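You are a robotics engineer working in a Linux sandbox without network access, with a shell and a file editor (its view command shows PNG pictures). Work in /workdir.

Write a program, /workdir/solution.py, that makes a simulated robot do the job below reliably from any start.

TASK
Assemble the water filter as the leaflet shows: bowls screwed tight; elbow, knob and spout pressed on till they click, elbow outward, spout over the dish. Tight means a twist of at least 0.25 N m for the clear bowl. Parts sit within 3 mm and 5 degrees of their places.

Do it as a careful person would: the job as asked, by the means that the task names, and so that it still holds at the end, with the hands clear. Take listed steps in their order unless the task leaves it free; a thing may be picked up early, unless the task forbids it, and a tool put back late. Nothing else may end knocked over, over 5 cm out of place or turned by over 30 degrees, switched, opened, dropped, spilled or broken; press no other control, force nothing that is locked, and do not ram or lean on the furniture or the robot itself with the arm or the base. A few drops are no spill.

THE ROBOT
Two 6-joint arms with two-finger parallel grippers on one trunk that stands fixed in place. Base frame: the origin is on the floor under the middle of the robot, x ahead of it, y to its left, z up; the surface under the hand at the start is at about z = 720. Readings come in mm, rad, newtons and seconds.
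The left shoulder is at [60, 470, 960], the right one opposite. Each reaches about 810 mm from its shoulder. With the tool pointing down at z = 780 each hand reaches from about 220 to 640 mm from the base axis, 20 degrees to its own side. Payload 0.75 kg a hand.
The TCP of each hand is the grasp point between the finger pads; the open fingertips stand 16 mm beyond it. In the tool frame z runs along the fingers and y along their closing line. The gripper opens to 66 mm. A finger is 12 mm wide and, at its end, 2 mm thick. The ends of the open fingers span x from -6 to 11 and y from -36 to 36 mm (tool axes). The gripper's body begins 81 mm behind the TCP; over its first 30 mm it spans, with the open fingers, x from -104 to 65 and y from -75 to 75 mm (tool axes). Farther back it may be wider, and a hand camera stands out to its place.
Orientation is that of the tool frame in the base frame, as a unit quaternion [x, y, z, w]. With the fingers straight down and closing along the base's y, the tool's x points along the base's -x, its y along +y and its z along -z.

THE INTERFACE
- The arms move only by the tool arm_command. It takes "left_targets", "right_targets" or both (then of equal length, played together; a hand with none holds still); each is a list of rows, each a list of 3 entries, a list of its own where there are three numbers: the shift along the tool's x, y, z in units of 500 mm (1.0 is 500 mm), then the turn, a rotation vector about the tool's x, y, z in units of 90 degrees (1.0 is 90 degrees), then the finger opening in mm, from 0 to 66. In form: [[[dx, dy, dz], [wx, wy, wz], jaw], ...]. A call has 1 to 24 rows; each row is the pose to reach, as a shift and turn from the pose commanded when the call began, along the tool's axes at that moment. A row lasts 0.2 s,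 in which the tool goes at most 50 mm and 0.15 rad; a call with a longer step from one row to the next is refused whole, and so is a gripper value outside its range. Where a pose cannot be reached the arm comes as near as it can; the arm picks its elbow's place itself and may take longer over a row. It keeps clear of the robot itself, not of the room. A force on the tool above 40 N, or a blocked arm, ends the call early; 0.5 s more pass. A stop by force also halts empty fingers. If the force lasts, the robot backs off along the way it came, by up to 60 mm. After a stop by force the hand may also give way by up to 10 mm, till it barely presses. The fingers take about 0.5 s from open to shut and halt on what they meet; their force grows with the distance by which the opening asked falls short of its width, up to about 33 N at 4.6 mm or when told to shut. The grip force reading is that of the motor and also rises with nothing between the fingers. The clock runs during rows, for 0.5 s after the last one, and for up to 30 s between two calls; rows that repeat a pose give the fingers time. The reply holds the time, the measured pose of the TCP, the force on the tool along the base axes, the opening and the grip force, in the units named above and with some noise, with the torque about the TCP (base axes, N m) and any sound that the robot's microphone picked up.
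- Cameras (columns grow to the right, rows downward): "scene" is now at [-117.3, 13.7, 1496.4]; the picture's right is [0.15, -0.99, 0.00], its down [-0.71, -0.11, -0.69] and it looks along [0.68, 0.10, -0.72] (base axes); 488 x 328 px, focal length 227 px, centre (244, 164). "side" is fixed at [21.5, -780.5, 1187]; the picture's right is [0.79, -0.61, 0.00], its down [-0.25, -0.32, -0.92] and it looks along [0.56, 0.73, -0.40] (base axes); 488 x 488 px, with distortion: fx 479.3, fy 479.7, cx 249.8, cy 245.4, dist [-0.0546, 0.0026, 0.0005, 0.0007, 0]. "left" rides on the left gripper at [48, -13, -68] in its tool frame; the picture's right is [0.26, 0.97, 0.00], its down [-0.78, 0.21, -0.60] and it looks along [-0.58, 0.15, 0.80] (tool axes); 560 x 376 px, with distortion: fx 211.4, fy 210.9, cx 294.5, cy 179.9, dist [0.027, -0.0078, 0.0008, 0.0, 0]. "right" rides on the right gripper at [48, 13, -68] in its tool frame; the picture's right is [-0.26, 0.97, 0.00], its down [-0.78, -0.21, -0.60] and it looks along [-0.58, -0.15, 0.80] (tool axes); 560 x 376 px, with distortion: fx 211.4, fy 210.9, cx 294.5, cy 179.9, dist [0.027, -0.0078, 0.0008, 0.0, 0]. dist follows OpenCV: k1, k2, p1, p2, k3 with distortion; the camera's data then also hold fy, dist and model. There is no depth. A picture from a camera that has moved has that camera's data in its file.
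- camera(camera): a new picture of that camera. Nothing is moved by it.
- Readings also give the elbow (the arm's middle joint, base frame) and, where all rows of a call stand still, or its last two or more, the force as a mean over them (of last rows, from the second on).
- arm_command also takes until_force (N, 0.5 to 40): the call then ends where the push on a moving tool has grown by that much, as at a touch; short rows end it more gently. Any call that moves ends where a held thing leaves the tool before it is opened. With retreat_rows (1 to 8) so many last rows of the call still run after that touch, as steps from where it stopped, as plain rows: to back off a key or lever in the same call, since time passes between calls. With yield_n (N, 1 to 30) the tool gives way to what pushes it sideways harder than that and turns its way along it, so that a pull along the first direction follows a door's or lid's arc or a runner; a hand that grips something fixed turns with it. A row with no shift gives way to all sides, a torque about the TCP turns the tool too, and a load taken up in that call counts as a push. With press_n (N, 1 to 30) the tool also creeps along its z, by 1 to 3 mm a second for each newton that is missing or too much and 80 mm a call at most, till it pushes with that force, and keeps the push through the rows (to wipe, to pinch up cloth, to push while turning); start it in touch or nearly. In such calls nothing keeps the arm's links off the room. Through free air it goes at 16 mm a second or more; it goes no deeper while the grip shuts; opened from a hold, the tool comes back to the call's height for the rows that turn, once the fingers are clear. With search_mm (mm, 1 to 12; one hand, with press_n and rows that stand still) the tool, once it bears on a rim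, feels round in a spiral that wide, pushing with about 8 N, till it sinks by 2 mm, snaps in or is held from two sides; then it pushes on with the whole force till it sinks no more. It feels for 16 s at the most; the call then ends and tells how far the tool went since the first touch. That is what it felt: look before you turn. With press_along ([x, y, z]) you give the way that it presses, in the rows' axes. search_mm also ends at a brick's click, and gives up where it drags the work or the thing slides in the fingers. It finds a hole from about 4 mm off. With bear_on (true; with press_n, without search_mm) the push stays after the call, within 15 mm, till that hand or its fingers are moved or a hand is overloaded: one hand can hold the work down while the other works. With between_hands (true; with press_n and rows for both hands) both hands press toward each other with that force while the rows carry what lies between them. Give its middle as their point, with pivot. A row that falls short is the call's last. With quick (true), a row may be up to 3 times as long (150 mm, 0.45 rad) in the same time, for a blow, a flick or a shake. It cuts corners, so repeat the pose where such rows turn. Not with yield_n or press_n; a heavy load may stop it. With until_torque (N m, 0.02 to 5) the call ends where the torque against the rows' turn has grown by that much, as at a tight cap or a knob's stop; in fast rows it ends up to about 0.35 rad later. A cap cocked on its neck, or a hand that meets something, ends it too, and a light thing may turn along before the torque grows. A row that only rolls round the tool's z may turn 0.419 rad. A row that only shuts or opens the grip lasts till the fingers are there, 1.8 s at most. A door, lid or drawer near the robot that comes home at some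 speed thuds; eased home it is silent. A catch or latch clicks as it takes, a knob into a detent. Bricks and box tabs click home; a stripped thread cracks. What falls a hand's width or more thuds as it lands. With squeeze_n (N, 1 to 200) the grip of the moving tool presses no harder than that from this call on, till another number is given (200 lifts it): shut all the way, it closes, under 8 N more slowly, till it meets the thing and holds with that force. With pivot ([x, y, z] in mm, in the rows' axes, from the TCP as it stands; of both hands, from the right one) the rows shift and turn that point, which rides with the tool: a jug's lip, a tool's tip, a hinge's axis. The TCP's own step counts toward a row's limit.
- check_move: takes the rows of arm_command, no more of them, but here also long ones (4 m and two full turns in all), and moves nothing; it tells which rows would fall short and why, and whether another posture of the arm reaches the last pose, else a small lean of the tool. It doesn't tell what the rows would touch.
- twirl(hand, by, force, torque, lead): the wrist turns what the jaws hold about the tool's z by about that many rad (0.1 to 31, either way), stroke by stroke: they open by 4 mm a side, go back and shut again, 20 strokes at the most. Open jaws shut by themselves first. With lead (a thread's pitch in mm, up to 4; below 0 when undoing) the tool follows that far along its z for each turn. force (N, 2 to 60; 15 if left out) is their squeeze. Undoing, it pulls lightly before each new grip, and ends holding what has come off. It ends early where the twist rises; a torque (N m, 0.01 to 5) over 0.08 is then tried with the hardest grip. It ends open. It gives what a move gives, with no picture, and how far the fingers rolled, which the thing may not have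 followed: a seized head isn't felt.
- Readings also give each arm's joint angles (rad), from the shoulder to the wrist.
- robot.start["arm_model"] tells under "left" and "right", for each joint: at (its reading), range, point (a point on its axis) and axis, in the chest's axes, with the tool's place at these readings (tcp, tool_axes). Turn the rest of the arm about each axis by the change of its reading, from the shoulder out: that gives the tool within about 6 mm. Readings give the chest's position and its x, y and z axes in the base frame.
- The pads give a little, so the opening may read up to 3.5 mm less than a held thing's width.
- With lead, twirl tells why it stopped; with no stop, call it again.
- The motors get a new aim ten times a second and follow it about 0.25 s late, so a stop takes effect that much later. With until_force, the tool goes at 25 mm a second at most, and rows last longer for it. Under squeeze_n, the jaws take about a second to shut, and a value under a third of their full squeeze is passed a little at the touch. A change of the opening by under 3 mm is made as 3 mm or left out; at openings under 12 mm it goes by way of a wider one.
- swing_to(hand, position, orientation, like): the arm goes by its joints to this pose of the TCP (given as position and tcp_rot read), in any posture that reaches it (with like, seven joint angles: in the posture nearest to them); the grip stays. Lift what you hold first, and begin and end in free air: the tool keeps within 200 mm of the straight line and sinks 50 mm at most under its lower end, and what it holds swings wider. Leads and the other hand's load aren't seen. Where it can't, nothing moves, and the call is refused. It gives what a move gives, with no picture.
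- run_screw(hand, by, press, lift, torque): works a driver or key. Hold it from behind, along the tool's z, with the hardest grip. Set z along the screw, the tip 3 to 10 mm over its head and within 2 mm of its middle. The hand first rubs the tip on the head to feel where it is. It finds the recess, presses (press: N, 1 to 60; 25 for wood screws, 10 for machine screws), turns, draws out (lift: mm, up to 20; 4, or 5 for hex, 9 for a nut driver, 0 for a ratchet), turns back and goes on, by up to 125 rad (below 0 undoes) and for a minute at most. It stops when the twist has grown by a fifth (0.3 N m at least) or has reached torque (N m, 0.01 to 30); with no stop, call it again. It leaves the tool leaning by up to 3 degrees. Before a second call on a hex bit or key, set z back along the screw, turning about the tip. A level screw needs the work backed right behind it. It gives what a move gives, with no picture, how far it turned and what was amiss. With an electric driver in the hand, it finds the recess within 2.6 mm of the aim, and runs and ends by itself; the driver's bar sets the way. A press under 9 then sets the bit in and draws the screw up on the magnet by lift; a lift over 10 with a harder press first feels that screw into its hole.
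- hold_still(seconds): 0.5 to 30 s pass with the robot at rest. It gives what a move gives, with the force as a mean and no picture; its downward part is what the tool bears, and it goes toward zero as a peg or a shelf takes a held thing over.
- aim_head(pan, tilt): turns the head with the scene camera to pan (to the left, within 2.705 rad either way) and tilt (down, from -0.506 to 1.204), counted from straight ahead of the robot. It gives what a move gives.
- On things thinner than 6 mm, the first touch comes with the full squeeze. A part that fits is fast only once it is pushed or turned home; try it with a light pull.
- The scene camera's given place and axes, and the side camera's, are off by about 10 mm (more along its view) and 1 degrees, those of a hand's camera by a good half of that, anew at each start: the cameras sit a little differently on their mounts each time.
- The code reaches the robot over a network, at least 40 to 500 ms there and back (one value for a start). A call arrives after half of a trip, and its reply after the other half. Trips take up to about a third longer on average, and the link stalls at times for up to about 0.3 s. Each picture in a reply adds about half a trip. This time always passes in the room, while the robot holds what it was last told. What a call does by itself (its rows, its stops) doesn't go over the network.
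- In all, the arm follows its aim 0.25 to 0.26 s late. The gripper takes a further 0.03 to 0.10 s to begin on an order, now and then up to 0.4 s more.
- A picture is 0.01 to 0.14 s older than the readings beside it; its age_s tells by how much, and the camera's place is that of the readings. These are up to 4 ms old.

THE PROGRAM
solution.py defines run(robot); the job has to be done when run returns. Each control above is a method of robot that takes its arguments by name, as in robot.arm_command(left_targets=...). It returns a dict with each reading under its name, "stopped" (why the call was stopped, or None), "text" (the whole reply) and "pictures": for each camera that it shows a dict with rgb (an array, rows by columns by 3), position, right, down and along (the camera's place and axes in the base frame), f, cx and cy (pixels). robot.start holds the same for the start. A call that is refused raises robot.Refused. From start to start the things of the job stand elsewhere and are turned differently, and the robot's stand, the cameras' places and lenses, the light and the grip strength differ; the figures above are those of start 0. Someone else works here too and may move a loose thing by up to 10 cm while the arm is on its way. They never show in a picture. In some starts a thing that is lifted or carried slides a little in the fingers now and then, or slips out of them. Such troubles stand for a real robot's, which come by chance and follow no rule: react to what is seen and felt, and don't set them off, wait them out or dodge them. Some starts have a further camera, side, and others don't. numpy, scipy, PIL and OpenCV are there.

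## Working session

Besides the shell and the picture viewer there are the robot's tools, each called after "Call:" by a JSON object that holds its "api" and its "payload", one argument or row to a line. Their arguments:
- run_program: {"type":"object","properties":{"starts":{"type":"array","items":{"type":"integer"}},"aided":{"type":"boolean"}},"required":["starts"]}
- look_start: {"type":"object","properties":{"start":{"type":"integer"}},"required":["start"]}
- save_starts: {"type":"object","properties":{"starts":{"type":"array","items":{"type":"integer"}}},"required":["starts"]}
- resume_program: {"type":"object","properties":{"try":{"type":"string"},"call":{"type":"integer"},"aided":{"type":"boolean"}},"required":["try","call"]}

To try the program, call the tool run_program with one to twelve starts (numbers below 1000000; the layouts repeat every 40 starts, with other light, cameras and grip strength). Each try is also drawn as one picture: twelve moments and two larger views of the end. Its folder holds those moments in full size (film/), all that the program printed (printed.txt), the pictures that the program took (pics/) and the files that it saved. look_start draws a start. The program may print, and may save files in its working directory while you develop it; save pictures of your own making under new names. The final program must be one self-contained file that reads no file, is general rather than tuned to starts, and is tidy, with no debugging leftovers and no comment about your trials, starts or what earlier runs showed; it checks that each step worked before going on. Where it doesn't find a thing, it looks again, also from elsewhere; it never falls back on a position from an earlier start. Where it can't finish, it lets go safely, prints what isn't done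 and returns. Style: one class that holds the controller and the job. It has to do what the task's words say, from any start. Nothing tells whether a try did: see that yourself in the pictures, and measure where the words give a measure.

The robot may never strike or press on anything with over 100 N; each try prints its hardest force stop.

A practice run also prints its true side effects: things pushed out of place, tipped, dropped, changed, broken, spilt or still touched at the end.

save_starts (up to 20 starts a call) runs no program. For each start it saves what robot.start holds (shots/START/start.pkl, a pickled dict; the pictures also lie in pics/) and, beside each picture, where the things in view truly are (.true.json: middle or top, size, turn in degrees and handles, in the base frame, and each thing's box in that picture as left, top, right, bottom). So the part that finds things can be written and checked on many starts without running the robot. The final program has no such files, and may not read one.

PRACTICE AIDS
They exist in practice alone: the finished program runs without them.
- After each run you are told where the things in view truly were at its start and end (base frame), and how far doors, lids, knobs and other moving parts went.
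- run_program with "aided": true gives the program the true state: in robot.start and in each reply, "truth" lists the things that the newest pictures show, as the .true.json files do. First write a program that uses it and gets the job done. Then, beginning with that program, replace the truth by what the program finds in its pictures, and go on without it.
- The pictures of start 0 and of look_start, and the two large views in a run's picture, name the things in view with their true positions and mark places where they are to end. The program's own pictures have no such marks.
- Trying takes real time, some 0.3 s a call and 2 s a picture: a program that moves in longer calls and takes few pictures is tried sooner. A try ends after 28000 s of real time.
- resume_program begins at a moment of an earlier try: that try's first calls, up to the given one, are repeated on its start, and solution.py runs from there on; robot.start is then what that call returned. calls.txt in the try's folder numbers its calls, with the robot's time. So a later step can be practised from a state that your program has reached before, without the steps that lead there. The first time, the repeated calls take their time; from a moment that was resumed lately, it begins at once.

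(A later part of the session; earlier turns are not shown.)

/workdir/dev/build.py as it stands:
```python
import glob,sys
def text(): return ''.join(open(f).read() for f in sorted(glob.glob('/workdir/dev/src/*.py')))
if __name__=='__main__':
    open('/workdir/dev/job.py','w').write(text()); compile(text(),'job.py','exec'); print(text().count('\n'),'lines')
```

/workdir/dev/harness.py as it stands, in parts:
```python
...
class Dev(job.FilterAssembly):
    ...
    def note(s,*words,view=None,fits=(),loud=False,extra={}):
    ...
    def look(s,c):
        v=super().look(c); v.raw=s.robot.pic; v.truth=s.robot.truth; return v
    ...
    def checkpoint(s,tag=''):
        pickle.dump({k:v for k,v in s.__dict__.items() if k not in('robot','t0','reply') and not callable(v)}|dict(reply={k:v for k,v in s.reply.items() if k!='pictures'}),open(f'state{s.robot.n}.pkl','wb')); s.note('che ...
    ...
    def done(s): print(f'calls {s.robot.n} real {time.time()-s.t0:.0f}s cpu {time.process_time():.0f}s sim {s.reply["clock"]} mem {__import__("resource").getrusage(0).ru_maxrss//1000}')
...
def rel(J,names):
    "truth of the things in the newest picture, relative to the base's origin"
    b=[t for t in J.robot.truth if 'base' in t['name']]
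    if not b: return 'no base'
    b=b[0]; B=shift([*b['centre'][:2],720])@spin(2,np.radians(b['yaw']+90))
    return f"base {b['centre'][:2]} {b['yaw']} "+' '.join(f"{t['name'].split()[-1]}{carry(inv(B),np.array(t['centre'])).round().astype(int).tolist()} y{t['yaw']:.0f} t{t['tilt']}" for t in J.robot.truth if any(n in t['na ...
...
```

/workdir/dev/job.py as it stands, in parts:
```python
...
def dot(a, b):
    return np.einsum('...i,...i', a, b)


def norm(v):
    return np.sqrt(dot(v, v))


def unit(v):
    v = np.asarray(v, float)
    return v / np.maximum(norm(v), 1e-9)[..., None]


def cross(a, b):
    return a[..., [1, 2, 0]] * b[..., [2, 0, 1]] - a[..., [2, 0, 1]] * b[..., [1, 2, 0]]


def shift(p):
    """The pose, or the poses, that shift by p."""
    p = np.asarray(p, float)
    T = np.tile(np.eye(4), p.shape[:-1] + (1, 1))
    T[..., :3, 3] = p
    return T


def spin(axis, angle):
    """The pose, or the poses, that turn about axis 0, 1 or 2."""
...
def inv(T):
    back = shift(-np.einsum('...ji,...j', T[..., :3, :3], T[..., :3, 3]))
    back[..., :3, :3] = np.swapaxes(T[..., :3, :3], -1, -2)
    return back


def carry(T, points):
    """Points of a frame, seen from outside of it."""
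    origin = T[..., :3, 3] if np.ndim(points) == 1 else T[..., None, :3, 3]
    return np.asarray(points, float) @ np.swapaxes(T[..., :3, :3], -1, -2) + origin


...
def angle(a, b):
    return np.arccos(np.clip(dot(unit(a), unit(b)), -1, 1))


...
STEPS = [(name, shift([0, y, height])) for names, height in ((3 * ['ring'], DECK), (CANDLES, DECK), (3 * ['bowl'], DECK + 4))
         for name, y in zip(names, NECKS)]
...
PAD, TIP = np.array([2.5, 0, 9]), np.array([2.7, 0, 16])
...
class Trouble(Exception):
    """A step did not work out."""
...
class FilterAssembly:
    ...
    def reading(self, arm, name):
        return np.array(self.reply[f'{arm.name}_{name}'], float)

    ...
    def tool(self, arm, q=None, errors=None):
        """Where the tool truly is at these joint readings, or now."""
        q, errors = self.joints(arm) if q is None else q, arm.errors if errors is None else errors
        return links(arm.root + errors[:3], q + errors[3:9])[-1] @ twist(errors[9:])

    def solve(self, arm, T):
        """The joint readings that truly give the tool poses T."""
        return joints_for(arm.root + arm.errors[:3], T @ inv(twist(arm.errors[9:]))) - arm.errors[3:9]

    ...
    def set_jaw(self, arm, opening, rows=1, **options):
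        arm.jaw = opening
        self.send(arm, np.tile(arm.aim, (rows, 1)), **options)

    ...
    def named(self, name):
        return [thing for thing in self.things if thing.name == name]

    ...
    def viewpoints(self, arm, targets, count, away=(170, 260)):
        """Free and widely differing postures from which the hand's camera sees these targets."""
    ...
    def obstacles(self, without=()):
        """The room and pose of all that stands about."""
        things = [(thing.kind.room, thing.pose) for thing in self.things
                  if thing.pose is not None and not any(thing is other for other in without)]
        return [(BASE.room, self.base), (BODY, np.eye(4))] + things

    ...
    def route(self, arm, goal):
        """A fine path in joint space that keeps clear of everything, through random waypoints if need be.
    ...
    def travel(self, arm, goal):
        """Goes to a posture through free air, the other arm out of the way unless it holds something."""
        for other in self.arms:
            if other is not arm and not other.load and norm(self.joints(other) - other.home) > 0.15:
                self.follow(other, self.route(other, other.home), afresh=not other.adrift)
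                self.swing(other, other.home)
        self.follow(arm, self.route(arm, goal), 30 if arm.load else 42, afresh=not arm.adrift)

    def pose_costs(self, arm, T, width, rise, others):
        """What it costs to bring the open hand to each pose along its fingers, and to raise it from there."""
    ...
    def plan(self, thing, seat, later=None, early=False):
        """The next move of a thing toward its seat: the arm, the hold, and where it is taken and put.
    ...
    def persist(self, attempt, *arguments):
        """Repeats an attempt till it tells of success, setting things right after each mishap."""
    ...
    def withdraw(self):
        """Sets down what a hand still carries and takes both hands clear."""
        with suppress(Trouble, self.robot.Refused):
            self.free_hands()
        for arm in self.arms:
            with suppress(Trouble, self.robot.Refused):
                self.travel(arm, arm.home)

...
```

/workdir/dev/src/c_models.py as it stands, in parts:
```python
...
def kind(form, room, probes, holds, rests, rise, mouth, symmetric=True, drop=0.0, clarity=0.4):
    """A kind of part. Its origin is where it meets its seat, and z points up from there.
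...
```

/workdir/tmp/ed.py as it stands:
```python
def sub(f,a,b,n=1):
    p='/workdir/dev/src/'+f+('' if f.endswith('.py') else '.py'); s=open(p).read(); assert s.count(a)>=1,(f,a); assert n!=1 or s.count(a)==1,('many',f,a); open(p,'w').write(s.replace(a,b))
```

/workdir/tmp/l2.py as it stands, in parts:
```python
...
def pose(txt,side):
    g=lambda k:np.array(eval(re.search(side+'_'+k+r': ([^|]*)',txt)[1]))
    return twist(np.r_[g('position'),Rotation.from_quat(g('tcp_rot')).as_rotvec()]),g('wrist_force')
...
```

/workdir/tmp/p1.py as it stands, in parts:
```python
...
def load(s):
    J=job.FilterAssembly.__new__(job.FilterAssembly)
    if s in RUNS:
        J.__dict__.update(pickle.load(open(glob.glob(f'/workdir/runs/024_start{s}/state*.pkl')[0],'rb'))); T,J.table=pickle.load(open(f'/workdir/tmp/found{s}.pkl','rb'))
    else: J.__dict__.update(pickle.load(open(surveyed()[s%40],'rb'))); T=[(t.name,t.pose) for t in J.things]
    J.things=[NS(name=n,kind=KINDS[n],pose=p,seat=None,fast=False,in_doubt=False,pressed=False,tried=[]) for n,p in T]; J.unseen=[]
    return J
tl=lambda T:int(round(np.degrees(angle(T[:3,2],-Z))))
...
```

```bash
cd /workdir/tmp && cat > w1.py <<'E'
from p1 import *
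def one(s):
    try: J=load(s)
    except Exception as e: return f'{s} n/a {e!r}'
    used=set()
    for name,seat in STEPS[:-1]:
        t=[t for t in J.named(name) if t.seat is None][0]; t.seat=seat; t.pose=J.base@seat
    t=J.named('spout')[0]; seat=STEPS[-1][1]
    if t.pose is None: return f'{s} no spout'
    for k in range(3):
        m=J.plan(t,seat)
        if not np.isfinite(m.cost): return f'{s} no plan'
        if m.stopover is None: break
        t.pose=m.stopover
    arm=m.arm; other=J.arms[arm.side>0]
    arm.load=NS(thing=t,pose=inv(m.grip),width=m.width); T=shift(28*Z)@m.put
    Q={arm.name:J.solve(arm,T),other.name:other.home}; J.joints=lambda a:Q[a.name]; other.jaw=66.; other.load=None
    t.pose=T@arm.load.pose
    qs=J.viewpoints(other,carry(t.pose,[50*Z]),1,(170,240))
    costs=[J.pose_costs(arm,(m.put@shift(PAD)@spin(1,np.radians(a))@shift(-PAD))[None],20,28,J.obstacles([t]))[0] for a in (-20,-15,-10,-5,0,5,10,15,20,30)]
    o=f'{s} {arm.name} tilt{tl(m.put)} costs {np.round(costs).tolist()}'
    if not len(qs): return o+' NO VIEW'
    cam=J.tool(other,qs[0])@other.mount; P=carry(inv(cam),carry(t.pose,[[0,0,18],[0,0,140],[75,0,130]]))
    d=unit(carry(t.pose,[0,0,140])-cam[:3,3]); sw=cross(T[:3,1],Z)
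    try: n=len(J.route(other,qs[0]))
    except Trouble: n=-1
    return o+f' px {(P[:,:2]/P[:,2:]*211+[294,180]).round().astype(int).tolist()} far {norm(P[1]):.0f} ang {np.degrees(angle(d,sw)):.0f} route {n}'
with Pool(2) as p:
    for o in p.imap(one,range(80,120)): print(o,flush=True)
E
time python3 w1.py
```

```text
80 right tilt48 costs [1.0, 1.0, 1.0, 1.0, 1.0, 1.0, inf, inf, inf, inf] px [[306, 48], [259, 125], [224, 34]] far 210 ang 45 route 84
81 right tilt54 costs [1.0, 1.0, 1.0, 1.0, 1.0, inf, inf, inf, inf, inf] px [[293, 64], [279, 143], [211, 74]] far 199 ang 54 route 79
82 right tilt54 costs [inf, inf, 3.0, 1.0, 1.0, 1.0, 1.0, 1.0, 1.0, 0.0] px [[297, 54], [257, 127], [196, 85]] far 241 ang 150 route 93
83 right tilt54 costs [inf, inf, 2.0, 1.0, 1.0, 1.0, 1.0, 1.0, 1.0, 1.0] px [[297, 57], [291, 133], [228, 126]] far 241 ang 143 route 92
84 right tilt54 costs [inf, inf, 2.0, 1.0, 1.0, 1.0, 1.0, 1.0, 1.0, 1.0] NO VIEW
85 right tilt54 costs [inf, inf, 2.0, 1.0, 1.0, 1.0, 1.0, 1.0, 1.0, 0.0] px [[306, 56], [261, 125], [205, 60]] far 235 ang 146 route 99
86 right tilt48 costs [inf, 2.0, 1.0, 1.0, 1.0, 1.0, 1.0, 1.0, 1.0, 0.0] px [[297, 56], [290, 134], [221, 115]] far 234 ang 145 route 93
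87 right tilt54 costs [inf, inf, 2.0, 1.0, 1.0, 1.0, 1.0, 1.0, 1.0, 0.0] px [[296, 59], [284, 128], [216, 94]] far 236 ang 137 route 86
88 right tilt54 costs [1.0, 1.0, 1.0, 1.0, 1.0, inf, inf, inf, inf, inf] px [[303, 54], [260, 143], [236, 66]] far 205 ang 66 route 97
89 right tilt48 costs [0.0, 1.0, 1.0, 1.0, 1.0, 1.0, inf, inf, inf, inf] px [[290, 46], [285, 154], [223, 101]] far 197 ang 46 route 88
90 right tilt48 costs [inf, 2.0, 1.0, 1.0, 1.0, 1.0, 1.0, 1.0, 1.0, 0.0] px [[295, 57], [307, 140], [379, 106]] far 226 ang 146 route 92
91 right tilt54 costs [inf, inf, 2.0, 1.0, 1.0, 1.0, 1.0, 1.0, 1.0, 1.0] px [[301, 54], [256, 121], [202, 59]] far 247 ang 147 route 97
92 right tilt54 costs [1.0, 1.0, 1.0, 1.0, 1.0, inf, inf, inf, inf, inf] px [[300, 60], [295, 137], [246, 84]] far 239 ang 49 route 92
93 right tilt48 costs [1.0, 1.0, 1.0, 1.0, 1.0, 1.0, inf, inf, inf, inf] px [[299, 56], [287, 125], [223, 76]] far 233 ang 49 route 85
94 right tilt54 costs [inf, inf, 2.0, 1.0, 1.0, 1.0, 1.0, 1.0, 1.0, 0.0] px [[293, 63], [281, 129], [215, 98]] far 247 ang 138 route 87
95 right tilt54 costs [1.0, 1.0, 1.0, 1.0, 1.0, inf, inf, inf, inf, inf] px [[290, 51], [302, 133], [245, 86]] far 227 ang 63 route 92
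96 right tilt54 costs [inf, inf, 2.0, 1.0, 1.0, 1.0, 1.0, 1.0, 1.0, 0.0] px [[297, 60], [284, 138], [202, 101]] far 198 ang 139 route 79
97 right tilt60 costs [inf, inf, inf, 2.0, 1.0, 1.0, 1.0, 1.0, 1.0, 1.0] px [[296, 53], [283, 122], [214, 87]] far 234 ang 136 route 87
98 right tilt54 costs [inf, inf, 2.0, 1.0, 1.0, 1.0, 1.0, 1.0, 1.0, 1.0] NO VIEW
99 right tilt48 costs [0.0, 0.0, 1.0, 1.0, 1.0, 1.0, inf, inf, inf, inf] px [[300, 58], [285, 135], [208, 118]] far 197 ang 41 route 75
100 right tilt54 costs [1.0, 1.0, 1.0, 1.0, 1.0, inf, inf, inf, inf, inf] px [[305, 65], [263, 132], [253, 67]] far 253 ang 65 route 100
101 right tilt48 costs [inf, inf, inf, inf, 1.0, 1.0, 1.0, 1.0, 0.0, 0.0] px [[301, 48], [289, 120], [224, 60]] far 222 ang 127 route 80
102 right tilt54 costs [inf, inf, 2.0, 1.0, 1.0, 1.0, 1.0, 1.0, 1.0, 0.0] px [[296, 56], [281, 139], [200, 120]] far 186 ang 140 route 75
103 right tilt54 costs [inf, inf, 2.0, 1.0, 1.0, 1.0, 1.0, 1.0, 1.0, 1.0] px [[298, 54], [260, 128], [199, 88]] far 241 ang 150 route 95
104 right tilt54 costs [inf, inf, 3.0, 2.0, 1.0, 1.0, 1.0, 1.0, 1.0, 0.0] px [[303, 68], [263, 141], [198, 84]] far 217 ang 147 route 83
105 right tilt54 costs [1.0, 1.0, 1.0, 1.0, 1.0, inf, inf, inf, inf, inf] px [[299, 44], [295, 146], [233, 99]] far 210 ang 42 route 92
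106 right tilt54 costs [inf, inf, 2.0, 1.0, 1.0, 1.0, 1.0, 1.0, 1.0, 0.0] px [[289, 56], [311, 142], [243, 148]] far 236 ang 154 route 103
107 right tilt48 costs [0.0, 0.0, 1.0, 1.0, 1.0, 1.0, inf, inf, inf, inf] px [[299, 61], [286, 138], [211, 123]] far 203 ang 40 route 86
108 right tilt54 costs [inf, inf, 2.0, 1.0, 1.0, 1.0, 1.0, 1.0, 1.0, 1.0] px [[310, 54], [274, 129], [217, 91]] far 254 ang 153 route 103
109 right tilt54 costs [1.0, 1.0, 1.0, 1.0, 1.0, inf, inf, inf, inf, inf] px [[300, 55], [260, 131], [217, 58]] far 230 ang 50 route 81
110 right tilt48 costs [0.0, 1.0, 1.0, 1.0, 1.0, 1.0, inf, inf, inf, inf] px [[303, 65], [262, 136], [205, 66]] far 221 ang 40 route 83
111 right tilt54 costs [inf, inf, 2.0, 1.0, 1.0, 1.0, 1.0, 1.0, 1.0, 0.0] px [[298, 59], [286, 125], [222, 93]] far 251 ang 137 route 86
112 right tilt54 costs [inf, inf, inf, 3.0, 1.0, 1.0, inf, inf, inf, inf] px [[292, 52], [291, 127], [314, 62]] far 244 ang 79 route 74
113 right tilt54 costs [1.0, 1.0, 1.0, 1.0, 1.0, inf, inf, inf, inf, inf] px [[301, 52], [255, 121], [219, 43]] far 237 ang 50 route 100
114 right tilt54 costs [inf, inf, 2.0, 1.0, 1.0, 1.0, 1.0, 1.0, 1.0, 0.0] px [[291, 61], [286, 160], [210, 141]] far 217 ang 158 route 105
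115 right tilt54 costs [inf, inf, 3.0, 1.0, 1.0, 1.0, 1.0, 1.0, 1.0, 0.0] px [[303, 69], [264, 142], [200, 105]] far 219 ang 147 route 90
116 right tilt54 costs [1.0, 1.0, 1.0, 1.0, 1.0, inf, inf, inf, inf, inf] px [[297, 59], [293, 155], [229, 118]] far 224 ang 48 route 89
117 right tilt54 costs [inf, inf, 2.0, 1.0, 1.0, 1.0, 1.0, 1.0, 1.0, 0.0] px [[292, 59], [277, 139], [193, 101]] far 195 ang 140 route 77
118 right tilt54 costs [inf, inf, 2.0, 1.0, 1.0, 1.0, 1.0, 1.0, 1.0, 1.0] px [[306, 55], [262, 124], [204, 80]] far 240 ang 149 route 102
119 right tilt54 costs [1.0, 1.0, 1.0, 1.0, 1.0, inf, inf, inf, inf, inf] px [[299, 57], [259, 130], [233, 58]] far 237 ang 48 route 94
real	0m48.153s
user	1m32.612s
sys	0m0.889s
```

```bash
cd /workdir/tmp && cat > e12b.py <<'E'
from ed import sub
sub('g_handle',"""        other = self.arms[arm.side > 0]
        other.jaw, arm.load.thing.pose = 66.0, self.tool(arm) @ arm.load.pose
        for q in self.viewpoints(other, carry(arm.load.thing.pose, [50 * Z]), 1, (170, 240)):
            with suppress(OutOfReach):
                self.travel(other, q)
        self.check_swing(arm)
""","""        other, tool = self.arms[arm.side > 0], self.tool(arm)
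        other.jaw, arm.load.thing.pose = 66.0, tool @ arm.load.pose
        target = carry(arm.load.thing.pose, [20, 0, 90])
        tour = self.viewpoints(other, target[None], 10, (150, 320))
        if tour:
            sights = target - (self.tool(other, np.array(tour)) @ other.mount)[:, :3, 3]
            with suppress(OutOfReach):
                self.travel(other, tour[np.argmax(norm(cross(sights, cross(tool[:3, 1], Z))) / dot(sights, sights))])
        self.check_swing(arm)
""")
sub('g_handle',"""        if stands_spout and self.pose_costs(arm, goal[None], move.width, kind.rise, self.obstacles([move.thing]))[0] > 12:
            raise Trouble('the spout has swung too far in the fingers')
""","""        if stands_spout:
            mouth, leans = shift(arm.load.pose[:3, 3]), np.radians([0, 4, -4, 8, -8])
            goals = goal @ mouth @ spin(1, leans) @ inv(mouth)
            costs = self.pose_costs(arm, goals, move.width, kind.rise, self.obstacles([move.thing])) + 40 * np.abs(leans)
            if costs.min() > 14:
                raise Trouble('the spout has swung too far in the fingers')
            goal = goals[costs.argmin()]
""")
E
python3 e12b.py && cd .. && python3 dev/build.py && cat > solution.py <<'E'
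import sys; sys.path.insert(0,'/workdir/dev')
from harness import *
class W(Dev):
    def check_swing(s,arm):
        load=arm.load; v=s.look(None); guess, hinge = s.tool(arm) @ load.pose, inv(load.pose) @ shift(PAD) @ spin(0, np.pi / 2)
        with open('head.pkl','ab') as f: pickle.dump(dict(n=s.robot.n,picture=v.raw,table=s.tables['scene'],guess=guess,hinge=hinge,base=s.base,truth=v.truth,things=[(t.name,t.pose) for t in s.things]),f)
        super().check_swing(arm)
        s.note('truth',rel(s,['spout']),'believed tilt',np.degrees(angle((s.tool(arm)@load.pose)[:3,2],Z)))
    def hover(s,move):
        if move.stopover is None and s.loosen:
            arm=move.arm; f=s.loosen.pop(0)
            s.set_jaw(arm,0,2,squeeze_n=f); s.note('loosened',f,s.reading(arm,'width'),s.reading(arm,'grasp_force')); s.set_jaw(arm,0,squeeze_n=200)
        return super().hover(move)
@guarded
def run(robot):
    n=int(os.getcwd().split('start')[-1]); J=W(robot); J.loosen={0:[],1:[6],2:[4],3:[],4:[8]}[n%5]
    J.persist(J.prepare); J.checkpoint('surveyed')
    try: J.persist(J.fit_part,*STEPS[-1]); J.note('truth',rel(J,['spout']))
    finally: J.done()
    J.withdraw()
E
```

```text
1968 lines
```

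Call:
{"api": "run_program", "payload": {
  "starts": [230,233,210,244,258,241,242,246,247,249],
  "aided": true
}}

```text
start 230: the program ran to its end; ended at 764 s after 379 calls; force stops 0; side effects: none; picture: runs/049_start230/film.png
truly, at the start (base frame, mm): red seal ring middle [368.0, 123.0, 734.0], turned -90.0 degrees; sediment candle middle [600.0, 345.0, 767.0], turned 47.0 degrees; red seal ring middle [365.0, 29.0, 734.0], turned -88.0 degrees; carbon candle middle [570.0, 497.0, 767.0], turned 67.0 degrees; red seal ring middle [364.0, -47.0, 734.0], turned -90.0 degrees; ceramic candle middle [577.0, 24.0, 767.0], turned 11.0 degrees; drip dish middle [347.0, -347.0, 732.0], turned 90.0 degrees; drip grid middle [445.0, -319.0, 727.0], turned 140.0 degrees; clear bowl middle [337.0, 293.0, 748.0], turned 89.0 degrees; clear bowl middle [495.0, 384.0, 748.0], turned 172.0 degrees; clear bowl middle [358.0, 407.0, 748.0], turned 12.0 degrees; blue inlet elbow middle [602.0, -426.0, 729.0], turned -17.0 degrees; green knob middle [388.0, -174.0, 730.0], turned -140.0 degrees; chrome spout middle [517.0, -409.0, 735.0], turned -67.0 degrees; filter base middle [475.0, 2.0, 746.0], turned -90.0 degrees; leaflet middle [754.0, 5.0, 853.0], turned -79.0 degrees
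truly, at the end (base frame, mm): red seal ring middle [368.0, 123.0, 734.0], turned -90.0 degrees; sediment candle middle [600.0, 345.0, 767.0], turned 47.0 degrees; red seal ring middle [365.0, 29.0, 734.0], turned -88.0 degrees; carbon candle middle [570.0, 497.0, 767.0], turned 67.0 degrees; red seal ring middle [364.0, -47.0, 734.0], turned -90.0 degrees; ceramic candle middle [577.0, 24.0, 767.0], turned 11.0 degrees; drip dish middle [347.0, -347.0, 732.0], turned 90.0 degrees; drip grid middle [445.0, -319.0, 727.0], turned 140.0 degrees; clear bowl middle [337.0, 293.0, 748.0], turned 89.0 degrees; clear bowl middle [495.0, 384.0, 748.0], turned 172.0 degrees; clear bowl middle [358.0, 407.0, 748.0], turned 12.0 degrees; blue inlet elbow middle [602.0, -426.0, 729.0], turned -17.0 degrees; green knob middle [388.0, -174.0, 730.0], turned -140.0 degrees; chrome spout middle [480.0, -143.0, 827.0], turned -92.0 degrees
Mishap: the load has slipped out of the fingers.
Mishap: the spout has slipped.
Mishap: the load has slipped out of the fingers.
Mishap: the spout does not go into its seat.
calls 375 real 714s cpu 53s sim 747.4 mem 296

start 233: the program ran to its end; ended at 700 s after 391 calls; force stops 0; side effects: none; picture: runs/049_start233/film.png
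truly, at the start (base frame, mm): red seal ring middle [364.0, 34.0, 734.0], turned -88.0 degrees; sediment candle middle [357.0, 127.0, 767.0], turned -135.0 degrees; red seal ring middle [362.0, -54.0, 734.0], turned -88.0 degrees; carbon candle middle [388.0, 423.0, 767.0], turned -113.0 degrees; red seal ring middle [364.0, -147.0, 734.0], turned -90.0 degrees; ceramic candle middle [437.0, 265.0, 767.0], turned 70.0 degrees; drip dish middle [636.0, -423.0, 732.0], turned 101.0 degrees; drip grid middle [344.0, -336.0, 727.0], turned 49.0 degrees; clear bowl middle [716.0, 166.0, 748.0], turned -57.0 degrees; clear bowl middle [588.0, 213.0, 748.0], turned 93.0 degrees; clear bowl middle [328.0, 297.0, 748.0], turned -37.0 degrees; blue inlet elbow middle [580.0, -275.0, 729.0], turned -135.0 degrees; green knob middle [586.0, -153.0, 730.0], turned -121.0 degrees; chrome spout middle [448.0, -429.0, 730.0], turned 179.0 degrees; filter base middle [475.0, -98.0, 746.0], turned -90.0 degrees; leaflet middle [725.0, -161.0, 853.0], turned -92.0 degrees
truly, at the end (base frame, mm): red seal ring middle [364.0, 34.0, 734.0], turned -88.0 degrees; sediment candle middle [357.0, 127.0, 767.0], turned -135.0 degrees; red seal ring middle [362.0, -54.0, 734.0], turned -88.0 degrees; carbon candle middle [388.0, 423.0, 767.0], turned -113.0 degrees; red seal ring middle [364.0, -147.0, 734.0], turned -90.0 degrees; ceramic candle middle [437.0, 265.0, 767.0], turned 70.0 degrees; drip dish middle [636.0, -423.0, 732.0], turned 101.0 degrees; drip grid middle [344.0, -336.0, 727.0], turned 49.0 degrees; clear bowl middle [716.0, 166.0, 748.0], turned -57.0 degrees; clear bowl middle [588.0, 213.0, 748.0], turned 93.0 degrees; clear bowl middle [328.0, 297.0, 748.0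], turned -37.0 degrees; blue inlet elbow middle [580.0, -275.0, 729.0], turned -135.0 degrees; green knob middle [586.0, -153.0, 730.0], turned -121.0 degrees; chrome spout middle [483.0, -247.0, 827.0], turned -90.0 degrees
Mishap: the spout has swung too far in the fingers.
Mishap: the load has slipped out of the fingers.
Mishap: the spout is not where it was.
calls 387 real 664s cpu 59s sim 687.6 mem 295

start 210: the program ran to its end; ended at 272 s after 157 calls; force stops 0; side effects: none; picture: runs/049_start210/film.png
truly, at the start (base frame, mm): red seal ring middle [314.0, 77.0, 734.0], turned -90.0 degrees; sediment candle middle [402.0, 434.0, 767.0], turned -51.0 degrees; red seal ring middle [314.0, -10.0, 734.0], turned -90.0 degrees; carbon candle middle [314.0, 343.0, 767.0], turned -172.0 degrees; red seal ring middle [314.0, -97.0, 734.0], turned -90.0 degrees; ceramic candle middle [395.0, 293.0, 767.0], turned 77.0 degrees; drip dish middle [367.0, -398.0, 732.0], turned 13.0 degrees; drip grid middle [315.0, -302.0, 727.0], turned -68.0 degrees; clear bowl middle [502.0, 451.0, 748.0], turned -139.0 degrees; clear bowl middle [664.0, 248.0, 748.0], turned 90.0 degrees; clear bowl middle [538.0, -21.0, 748.0], turned 23.0 degrees; blue inlet elbow middle [596.0, -374.0, 729.0], turned 81.0 degrees; green knob middle [424.0, -472.0, 730.0], turned -109.0 degrees; chrome spout middle [520.0, -414.0, 806.0], turned -90.0 degrees; filter base middle [425.0, -48.0, 746.0], turned -90.0 degrees
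truly, at the end (base frame, mm): red seal ring middle [314.0, 77.0, 734.0], turned -90.0 degrees; sediment candle middle [402.0, 434.0, 767.0], turned -51.0 degrees; red seal ring middle [314.0, -10.0, 734.0], turned -90.0 degrees; carbon candle middle [314.0, 343.0, 767.0], turned -172.0 degrees; red seal ring middle [314.0, -97.0, 734.0], turned -90.0 degrees; ceramic candle middle [395.0, 293.0, 767.0], turned 77.0 degrees; drip dish middle [367.0, -398.0, 732.0], turned 13.0 degrees; drip grid middle [315.0, -302.0, 727.0], turned -68.0 degrees; clear bowl middle [502.0, 451.0, 748.0], turned -139.0 degrees; clear bowl middle [664.0, 248.0, 748.0], turned 90.0 degrees; clear bowl middle [538.0, -21.0, 748.0], turned 23.0 degrees; blue inlet elbow middle [596.0, -374.0, 729.0], turned 81.0 degrees; green knob middle [424.0, -472.0, 730.0], turned -109.0 degrees; chrome spout middle [439.0, -196.0, 827.0], turned -90.0 degrees
calls 153 real 291s cpu 31s sim 259.3 mem 294

start 244: the program ran to its end; ended at 275 s after 160 calls; force stops 0; side effects: none; picture: runs/049_start244/film.png
truly, at the start (base frame, mm): red seal ring middle [364.0, -23.0, 734.0], turned -90.0 degrees; sediment candle middle [390.0, 205.0, 767.0], turned 173.0 degrees; red seal ring middle [362.0, -111.0, 734.0], turned -91.0 degrees; carbon candle middle [474.0, 214.0, 767.0], turned -61.0 degrees; red seal ring middle [360.0, -202.0, 734.0], turned -90.0 degrees; ceramic candle middle [591.0, -71.0, 767.0], turned -65.0 degrees; drip dish middle [578.0, -305.0, 732.0], turned -126.0 degrees; drip grid middle [421.0, -431.0, 727.0], turned -9.0 degrees; clear bowl middle [368.0, 339.0, 748.0], turned 49.0 degrees; clear bowl middle [673.0, 239.0, 748.0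], turned -84.0 degrees; clear bowl middle [588.0, 133.0, 748.0], turned -4.0 degrees; blue inlet elbow middle [667.0, -535.0, 729.0], turned 118.0 degrees; green knob middle [567.0, -212.0, 730.0], turned 37.0 degrees; chrome spout middle [468.0, -567.0, 730.0], turned 116.0 degrees; filter base middle [475.0, -148.0, 746.0], turned -90.0 degrees; leaflet middle [753.0, -205.0, 853.0], turned -89.0 degrees
truly, at the end (base frame, mm): red seal ring middle [364.0, -23.0, 734.0], turned -90.0 degrees; sediment candle middle [390.0, 205.0, 767.0], turned 173.0 degrees; red seal ring middle [362.0, -111.0, 734.0], turned -91.0 degrees; carbon candle middle [474.0, 214.0, 767.0], turned -61.0 degrees; red seal ring middle [360.0, -202.0, 734.0], turned -90.0 degrees; ceramic candle middle [591.0, -71.0, 767.0], turned -65.0 degrees; drip dish middle [578.0, -305.0, 732.0], turned -126.0 degrees; drip grid middle [421.0, -431.0, 727.0], turned -9.0 degrees; clear bowl middle [368.0, 339.0, 748.0], turned 49.0 degrees; clear bowl middle [673.0, 239.0, 748.0], turned -84.0 degrees; clear bowl middle [588.0, 133.0, 748.0], turned -4.0 degrees; blue inlet elbow middle [667.0, -535.0, 729.0], turned 118.0 degrees; green knob middle [567.0, -212.0, 730.0], turned 37.0 degrees; chrome spout middle [489.0, -296.0, 827.0], turned -90.0 degrees
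calls 156 real 307s cpu 31s sim 262.4 mem 295

start 258: the program ran to its end; ended at 298 s after 179 calls; force stops 0; side effects: none; picture: runs/049_start258/film.png
truly, at the start (base frame, mm): red seal ring middle [364.0, -32.0, 734.0], turned -87.0 degrees; sediment candle middle [344.0, 292.0, 767.0], turned 143.0 degrees; red seal ring middle [364.0, -109.0, 734.0], turned -92.0 degrees; carbon candle middle [592.0, 272.0, 767.0], turned -27.0 degrees; red seal ring middle [363.0, -205.0, 734.0], turned -87.0 degrees; ceramic candle middle [308.0, 49.0, 767.0], turned -117.0 degrees; drip dish middle [439.0, -522.0, 732.0], turned -119.0 degrees; drip grid middle [583.0, -200.0, 727.0], turned 75.0 degrees; clear bowl middle [372.0, 180.0, 748.0], turned 137.0 degrees; clear bowl middle [666.0, 138.0, 748.0], turned 77.0 degrees; clear bowl middle [528.0, 137.0, 748.0], turned 132.0 degrees; blue inlet elbow middle [608.0, -482.0, 733.0], turned 73.0 degrees; green knob middle [566.0, -25.0, 730.0], turned -22.0 degrees; chrome spout middle [368.0, -334.0, 735.0], turned -97.0 degrees; filter base middle [475.0, -148.0, 746.0], turned -90.0 degrees; leaflet middle [760.0, -217.0, 853.0], turned -82.0 degrees
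truly, at the end (base frame, mm): red seal ring middle [364.0, -32.0, 734.0], turned -87.0 degrees; sediment candle middle [344.0, 292.0, 767.0], turned 143.0 degrees; red seal ring middle [364.0, -109.0, 734.0], turned -92.0 degrees; carbon candle middle [592.0, 272.0, 767.0], turned -27.0 degrees; red seal ring middle [363.0, -205.0, 734.0], turned -87.0 degrees; ceramic candle middle [308.0, 49.0, 767.0], turned -117.0 degrees; drip dish middle [439.0, -522.0, 732.0], turned -119.0 degrees; drip grid middle [583.0, -200.0, 727.0], turned 75.0 degrees; clear bowl middle [372.0, 180.0, 748.0], turned 137.0 degrees; clear bowl middle [666.0, 138.0, 748.0], turned 77.0 degrees; clear bowl middle [528.0, 137.0, 748.0], turned 132.0 degrees; blue inlet elbow middle [608.0, -482.0, 733.0], turned 73.0 degrees; green knob middle [566.0, -25.0, 730.0], turned -22.0 degrees; chrome spout middle [489.0, -296.0, 827.0], turned -90.0 degrees
calls 175 real 330s cpu 33s sim 285.5 mem 294

start 241: the program ran to its end; ended at 297 s after 190 calls; force stops 0; side effects: none; picture: runs/049_start241/film.png
truly, at the start (base frame, mm): red seal ring middle [314.0, 177.0, 734.0], turned -90.0 degrees; sediment candle middle [398.0, 395.0, 767.0], turned -97.0 degrees; red seal ring middle [316.0, 80.0, 734.0], turned -93.0 degrees; carbon candle middle [291.0, 484.0, 767.0], turned 110.0 degrees; red seal ring middle [314.0, 3.0, 734.0], turned -90.0 degrees; ceramic candle middle [298.0, 377.0, 767.0], turned 129.0 degrees; drip dish middle [542.0, -49.0, 732.0], turned 20.0 degrees; drip grid middle [320.0, -230.0, 727.0], turned 86.0 degrees; clear bowl middle [629.0, 400.0, 748.0], turned -167.0 degrees; clear bowl middle [486.0, 494.0, 748.0], turned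 -176.0 degrees; clear bowl middle [537.0, 204.0, 748.0], turned -112.0 degrees; blue inlet elbow middle [615.0, -167.0, 729.0], turned -180.0 degrees; green knob middle [298.0, -298.0, 730.0], turned -52.0 degrees; chrome spout middle [591.0, -356.0, 734.0], turned 3.0 degrees; filter base middle [425.0, 52.0, 746.0], turned -90.0 degrees; leaflet middle [700.0, 121.0, 853.0], turned -92.0 degrees
truly, at the end (base frame, mm): red seal ring middle [314.0, 177.0, 734.0], turned -90.0 degrees; sediment candle middle [398.0, 395.0, 767.0], turned -97.0 degrees; red seal ring middle [316.0, 80.0, 734.0], turned -93.0 degrees; carbon candle middle [291.0, 484.0, 767.0], turned 110.0 degrees; red seal ring middle [314.0, 3.0, 734.0], turned -90.0 degrees; ceramic candle middle [298.0, 377.0, 767.0], turned 129.0 degrees; drip dish middle [542.0, -49.0, 732.0], turned 20.0 degrees; drip grid middle [320.0, -230.0, 727.0], turned 86.0 degrees; clear bowl middle [629.0, 400.0, 748.0], turned -167.0 degrees; clear bowl middle [486.0, 494.0, 748.0], turned -176.0 degrees; clear bowl middle [537.0, 204.0, 748.0], turned -112.0 degrees; blue inlet elbow middle [615.0, -167.0, 729.0], turned -180.0 degrees; green knob middle [298.0, -298.0, 730.0], turned -52.0 degrees; chrome spout middle [442.0, -95.0, 827.0], turned -90.0 degrees
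calls 186 real 338s cpu 34s sim 284.6 mem 293

start 242: the program ran to its end; ended at 321 s after 189 calls; force stops 0; side effects: none; picture: runs/049_start242/film.png
truly, at the start (base frame, mm): red seal ring middle [316.0, 31.0, 734.0], turned -93.0 degrees; sediment candle middle [530.0, -62.0, 767.0], turned -148.0 degrees; red seal ring middle [314.0, -60.0, 734.0], turned -90.0 degrees; carbon candle middle [303.0, 406.0, 767.0], turned -122.0 degrees; red seal ring middle [314.0, -147.0, 734.0], turned -90.0 degrees; ceramic candle middle [550.0, 84.0, 767.0], turned 8.0 degrees; drip dish middle [440.0, -420.0, 732.0], turned 25.0 degrees; drip grid middle [319.0, -253.0, 727.0], turned -66.0 degrees; clear bowl middle [437.0, 224.0, 748.0], turned -122.0 degrees; clear bowl middle [647.0, 314.0, 748.0], turned 17.0 degrees; clear bowl middle [406.0, 397.0, 748.0], turned -37.0 degrees; blue inlet elbow middle [588.0, -284.0, 729.0], turned 14.0 degrees; green knob middle [664.0, -325.0, 730.0], turned -92.0 degrees; chrome spout middle [585.0, -469.0, 730.0], turned -33.0 degrees; filter base middle [425.0, -98.0, 746.0], turned -90.0 degrees; leaflet middle [689.0, -16.0, 853.0], turned -89.0 degrees
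truly, at the end (base frame, mm): red seal ring middle [316.0, 31.0, 734.0], turned -93.0 degrees; sediment candle middle [530.0, -62.0, 767.0], turned -148.0 degrees; red seal ring middle [314.0, -60.0, 734.0], turned -90.0 degrees; carbon candle middle [303.0, 406.0, 767.0], turned -122.0 degrees; red seal ring middle [314.0, -147.0, 734.0], turned -90.0 degrees; ceramic candle middle [550.0, 84.0, 767.0], turned 8.0 degrees; drip dish middle [440.0, -420.0, 732.0], turned 25.0 degrees; drip grid middle [319.0, -253.0, 727.0], turned -66.0 degrees; clear bowl middle [437.0, 224.0, 748.0], turned -122.0 degrees; clear bowl middle [647.0, 314.0, 748.0], turned 17.0 degrees; clear bowl middle [406.0, 397.0, 748.0], turned -37.0 degrees; blue inlet elbow middle [588.0, -284.0, 729.0], turned 14.0 degrees; green knob middle [664.0, -325.0, 730.0], turned -92.0 degrees; chrome spout middle [434.0, -246.0, 827.0], turned -91.0 degrees
calls 185 real 345s cpu 33s sim 308.9 mem 294

start 246: the program ran to its end; ended at 252 s after 163 calls; force stops 0; side effects: none; picture: runs/049_start246/film.png
truly, at the start (base frame, mm): red seal ring middle [313.0, 86.0, 734.0], turned -88.0 degrees; sediment candle middle [305.0, 180.0, 767.0], turned 35.0 degrees; red seal ring middle [314.0, -10.0, 734.0], turned -90.0 degrees; carbon candle middle [298.0, 343.0, 767.0], turned 97.0 degrees; red seal ring middle [314.0, -97.0, 734.0], turned -90.0 degrees; ceramic candle middle [560.0, 61.0, 767.0], turned 51.0 degrees; drip dish middle [685.0, -366.0, 732.0], turned 93.0 degrees; drip grid middle [298.0, -214.0, 727.0], turned -160.0 degrees; clear bowl middle [394.0, 267.0, 748.0], turned 76.0 degrees; clear bowl middle [516.0, 355.0, 748.0], turned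 128.0 degrees; clear bowl middle [591.0, 219.0, 748.0], turned 80.0 degrees; blue inlet elbow middle [544.0, -44.0, 729.0], turned 159.0 degrees; green knob middle [509.0, -206.0, 730.0], turned -91.0 degrees; chrome spout middle [425.0, -384.0, 730.0], turned -7.0 degrees; filter base middle [425.0, -48.0, 746.0], turned -90.0 degrees; leaflet middle [717.0, -73.0, 853.0], turned -86.0 degrees
truly, at the end (base frame, mm): red seal ring middle [313.0, 86.0, 734.0], turned -88.0 degrees; sediment candle middle [305.0, 180.0, 767.0], turned 35.0 degrees; red seal ring middle [314.0, -10.0, 734.0], turned -90.0 degrees; carbon candle middle [298.0, 343.0, 767.0], turned 97.0 degrees; red seal ring middle [314.0, -97.0, 734.0], turned -90.0 degrees; ceramic candle middle [560.0, 61.0, 767.0], turned 51.0 degrees; drip dish middle [685.0, -366.0, 732.0], turned 93.0 degrees; drip grid middle [298.0, -214.0, 727.0], turned -160.0 degrees; clear bowl middle [394.0, 267.0, 748.0], turned 76.0 degrees; clear bowl middle [516.0, 355.0, 748.0], turned 128.0 degrees; clear bowl middle [591.0, 219.0, 748.0], turned 80.0 degrees; blue inlet elbow middle [544.0, -44.0, 729.0], turned 159.0 degrees; green knob middle [509.0, -206.0, 730.0], turned -91.0 degrees; chrome spout middle [439.0, -196.0, 827.0], turned -91.0 degrees
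calls 159 real 260s cpu 31s sim 239.5 mem 293

start 247: the program ran to its end; ended at 345 s after 204 calls; force stops 0; side effects: none; picture: runs/049_start247/film.png
truly, at the start (base frame, mm): red seal ring middle [312.0, 119.0, 734.0], turned -92.0 degrees; sediment candle middle [395.0, 405.0, 767.0], turned -83.0 degrees; red seal ring middle [314.0, 40.0, 734.0], turned -90.0 degrees; carbon candle middle [362.0, 310.0, 767.0], turned 176.0 degrees; red seal ring middle [317.0, -37.0, 734.0], turned -90.0 degrees; ceramic candle middle [529.0, 121.0, 767.0], turned 156.0 degrees; drip dish middle [323.0, -211.0, 732.0], turned -75.0 degrees; drip grid middle [350.0, -309.0, 727.0], turned -78.0 degrees; clear bowl middle [541.0, 200.0, 748.0], turned -57.0 degrees; clear bowl middle [467.0, 435.0, 748.0], turned 96.0 degrees; clear bowl middle [451.0, 302.0, 769.0], turned -114.0 degrees; blue inlet elbow middle [525.0, -74.0, 729.0], turned -155.0 degrees; green knob middle [544.0, 26.0, 730.0], turned -149.0 degrees; chrome spout middle [533.0, -355.0, 730.0], turned 36.0 degrees; filter base middle [425.0, 2.0, 746.0], turned -90.0 degrees; leaflet middle [716.0, 15.0, 853.0], turned -84.0 degrees
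truly, at the end (base frame, mm): red seal ring middle [312.0, 119.0, 734.0], turned -92.0 degrees; sediment candle middle [395.0, 405.0, 767.0], turned -83.0 degrees; red seal ring middle [314.0, 40.0, 734.0], turned -90.0 degrees; carbon candle middle [362.0, 310.0, 767.0], turned 176.0 degrees; red seal ring middle [317.0, -37.0, 734.0], turned -90.0 degrees; ceramic candle middle [529.0, 121.0, 767.0], turned 156.0 degrees; drip dish middle [323.0, -211.0, 732.0], turned -75.0 degrees; drip grid middle [350.0, -309.0, 727.0], turned -78.0 degrees; clear bowl middle [541.0, 200.0, 748.0], turned -57.0 degrees; clear bowl middle [467.0, 435.0, 748.0], turned 96.0 degrees; clear bowl middle [451.0, 302.0, 769.0], turned -114.0 degrees; blue inlet elbow middle [525.0, -74.0, 729.0], turned -155.0 degrees; green knob middle [544.0, 26.0, 730.0], turned -149.0 degrees; chrome spout middle [440.0, -146.0, 827.0], turned -89.0 degrees
calls 200 real 385s cpu 35s sim 333.2 mem 295

start 249: the program ran to its end; ended at 459 s after 296 calls; force stops 0; side effects: none; picture: runs/049_start249/film.png
truly, at the start (base frame, mm): red seal ring middle [364.0, 70.0, 734.0], turned -88.0 degrees; sediment candle middle [362.0, 175.0, 767.0], turned 88.0 degrees; red seal ring middle [364.0, -10.0, 734.0], turned -90.0 degrees; carbon candle middle [595.0, 147.0, 767.0], turned -5.0 degrees; red seal ring middle [364.0, -105.0, 734.0], turned -96.0 degrees; ceramic candle middle [501.0, 420.0, 767.0], turned -30.0 degrees; drip dish middle [439.0, -333.0, 732.0], turned 85.0 degrees; drip grid middle [344.0, -255.0, 727.0], turned 101.0 degrees; clear bowl middle [469.0, 316.0, 748.0], turned -48.0 degrees; clear bowl middle [579.0, 11.0, 748.0], turned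 106.0 degrees; clear bowl middle [333.0, 364.0, 748.0], turned -103.0 degrees; blue inlet elbow middle [498.0, -458.0, 729.0], turned 155.0 degrees; green knob middle [346.0, -183.0, 730.0], turned -73.0 degrees; chrome spout middle [573.0, -170.0, 734.0], turned -50.0 degrees; filter base middle [475.0, -48.0, 746.0], turned -90.0 degrees
truly, at the end (base frame, mm): red seal ring middle [364.0, 70.0, 734.0], turned -88.0 degrees; sediment candle middle [362.0, 175.0, 767.0], turned 88.0 degrees; red seal ring middle [364.0, -10.0, 734.0], turned -90.0 degrees; carbon candle middle [595.0, 147.0, 767.0], turned -5.0 degrees; red seal ring middle [364.0, -105.0, 734.0], turned -96.0 degrees; ceramic candle middle [501.0, 420.0, 767.0], turned -30.0 degrees; drip dish middle [439.0, -333.0, 732.0], turned 85.0 degrees; drip grid middle [344.0, -255.0, 727.0], turned 101.0 degrees; clear bowl middle [469.0, 316.0, 748.0], turned -48.0 degrees; clear bowl middle [579.0, 11.0, 748.0], turned 106.0 degrees; clear bowl middle [333.0, 364.0, 748.0], turned -103.0 degrees; blue inlet elbow middle [498.0, -458.0, 729.0], turned 155.0 degrees; green knob middle [346.0, -183.0, 730.0], turned -73.0 degrees; chrome spout middle [500.0, -199.0, 827.0], turned -87.0 degrees
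Mishap: the spout does not go into its seat.
calls 292 real 506s cpu 39s sim 448.5 mem 294
```

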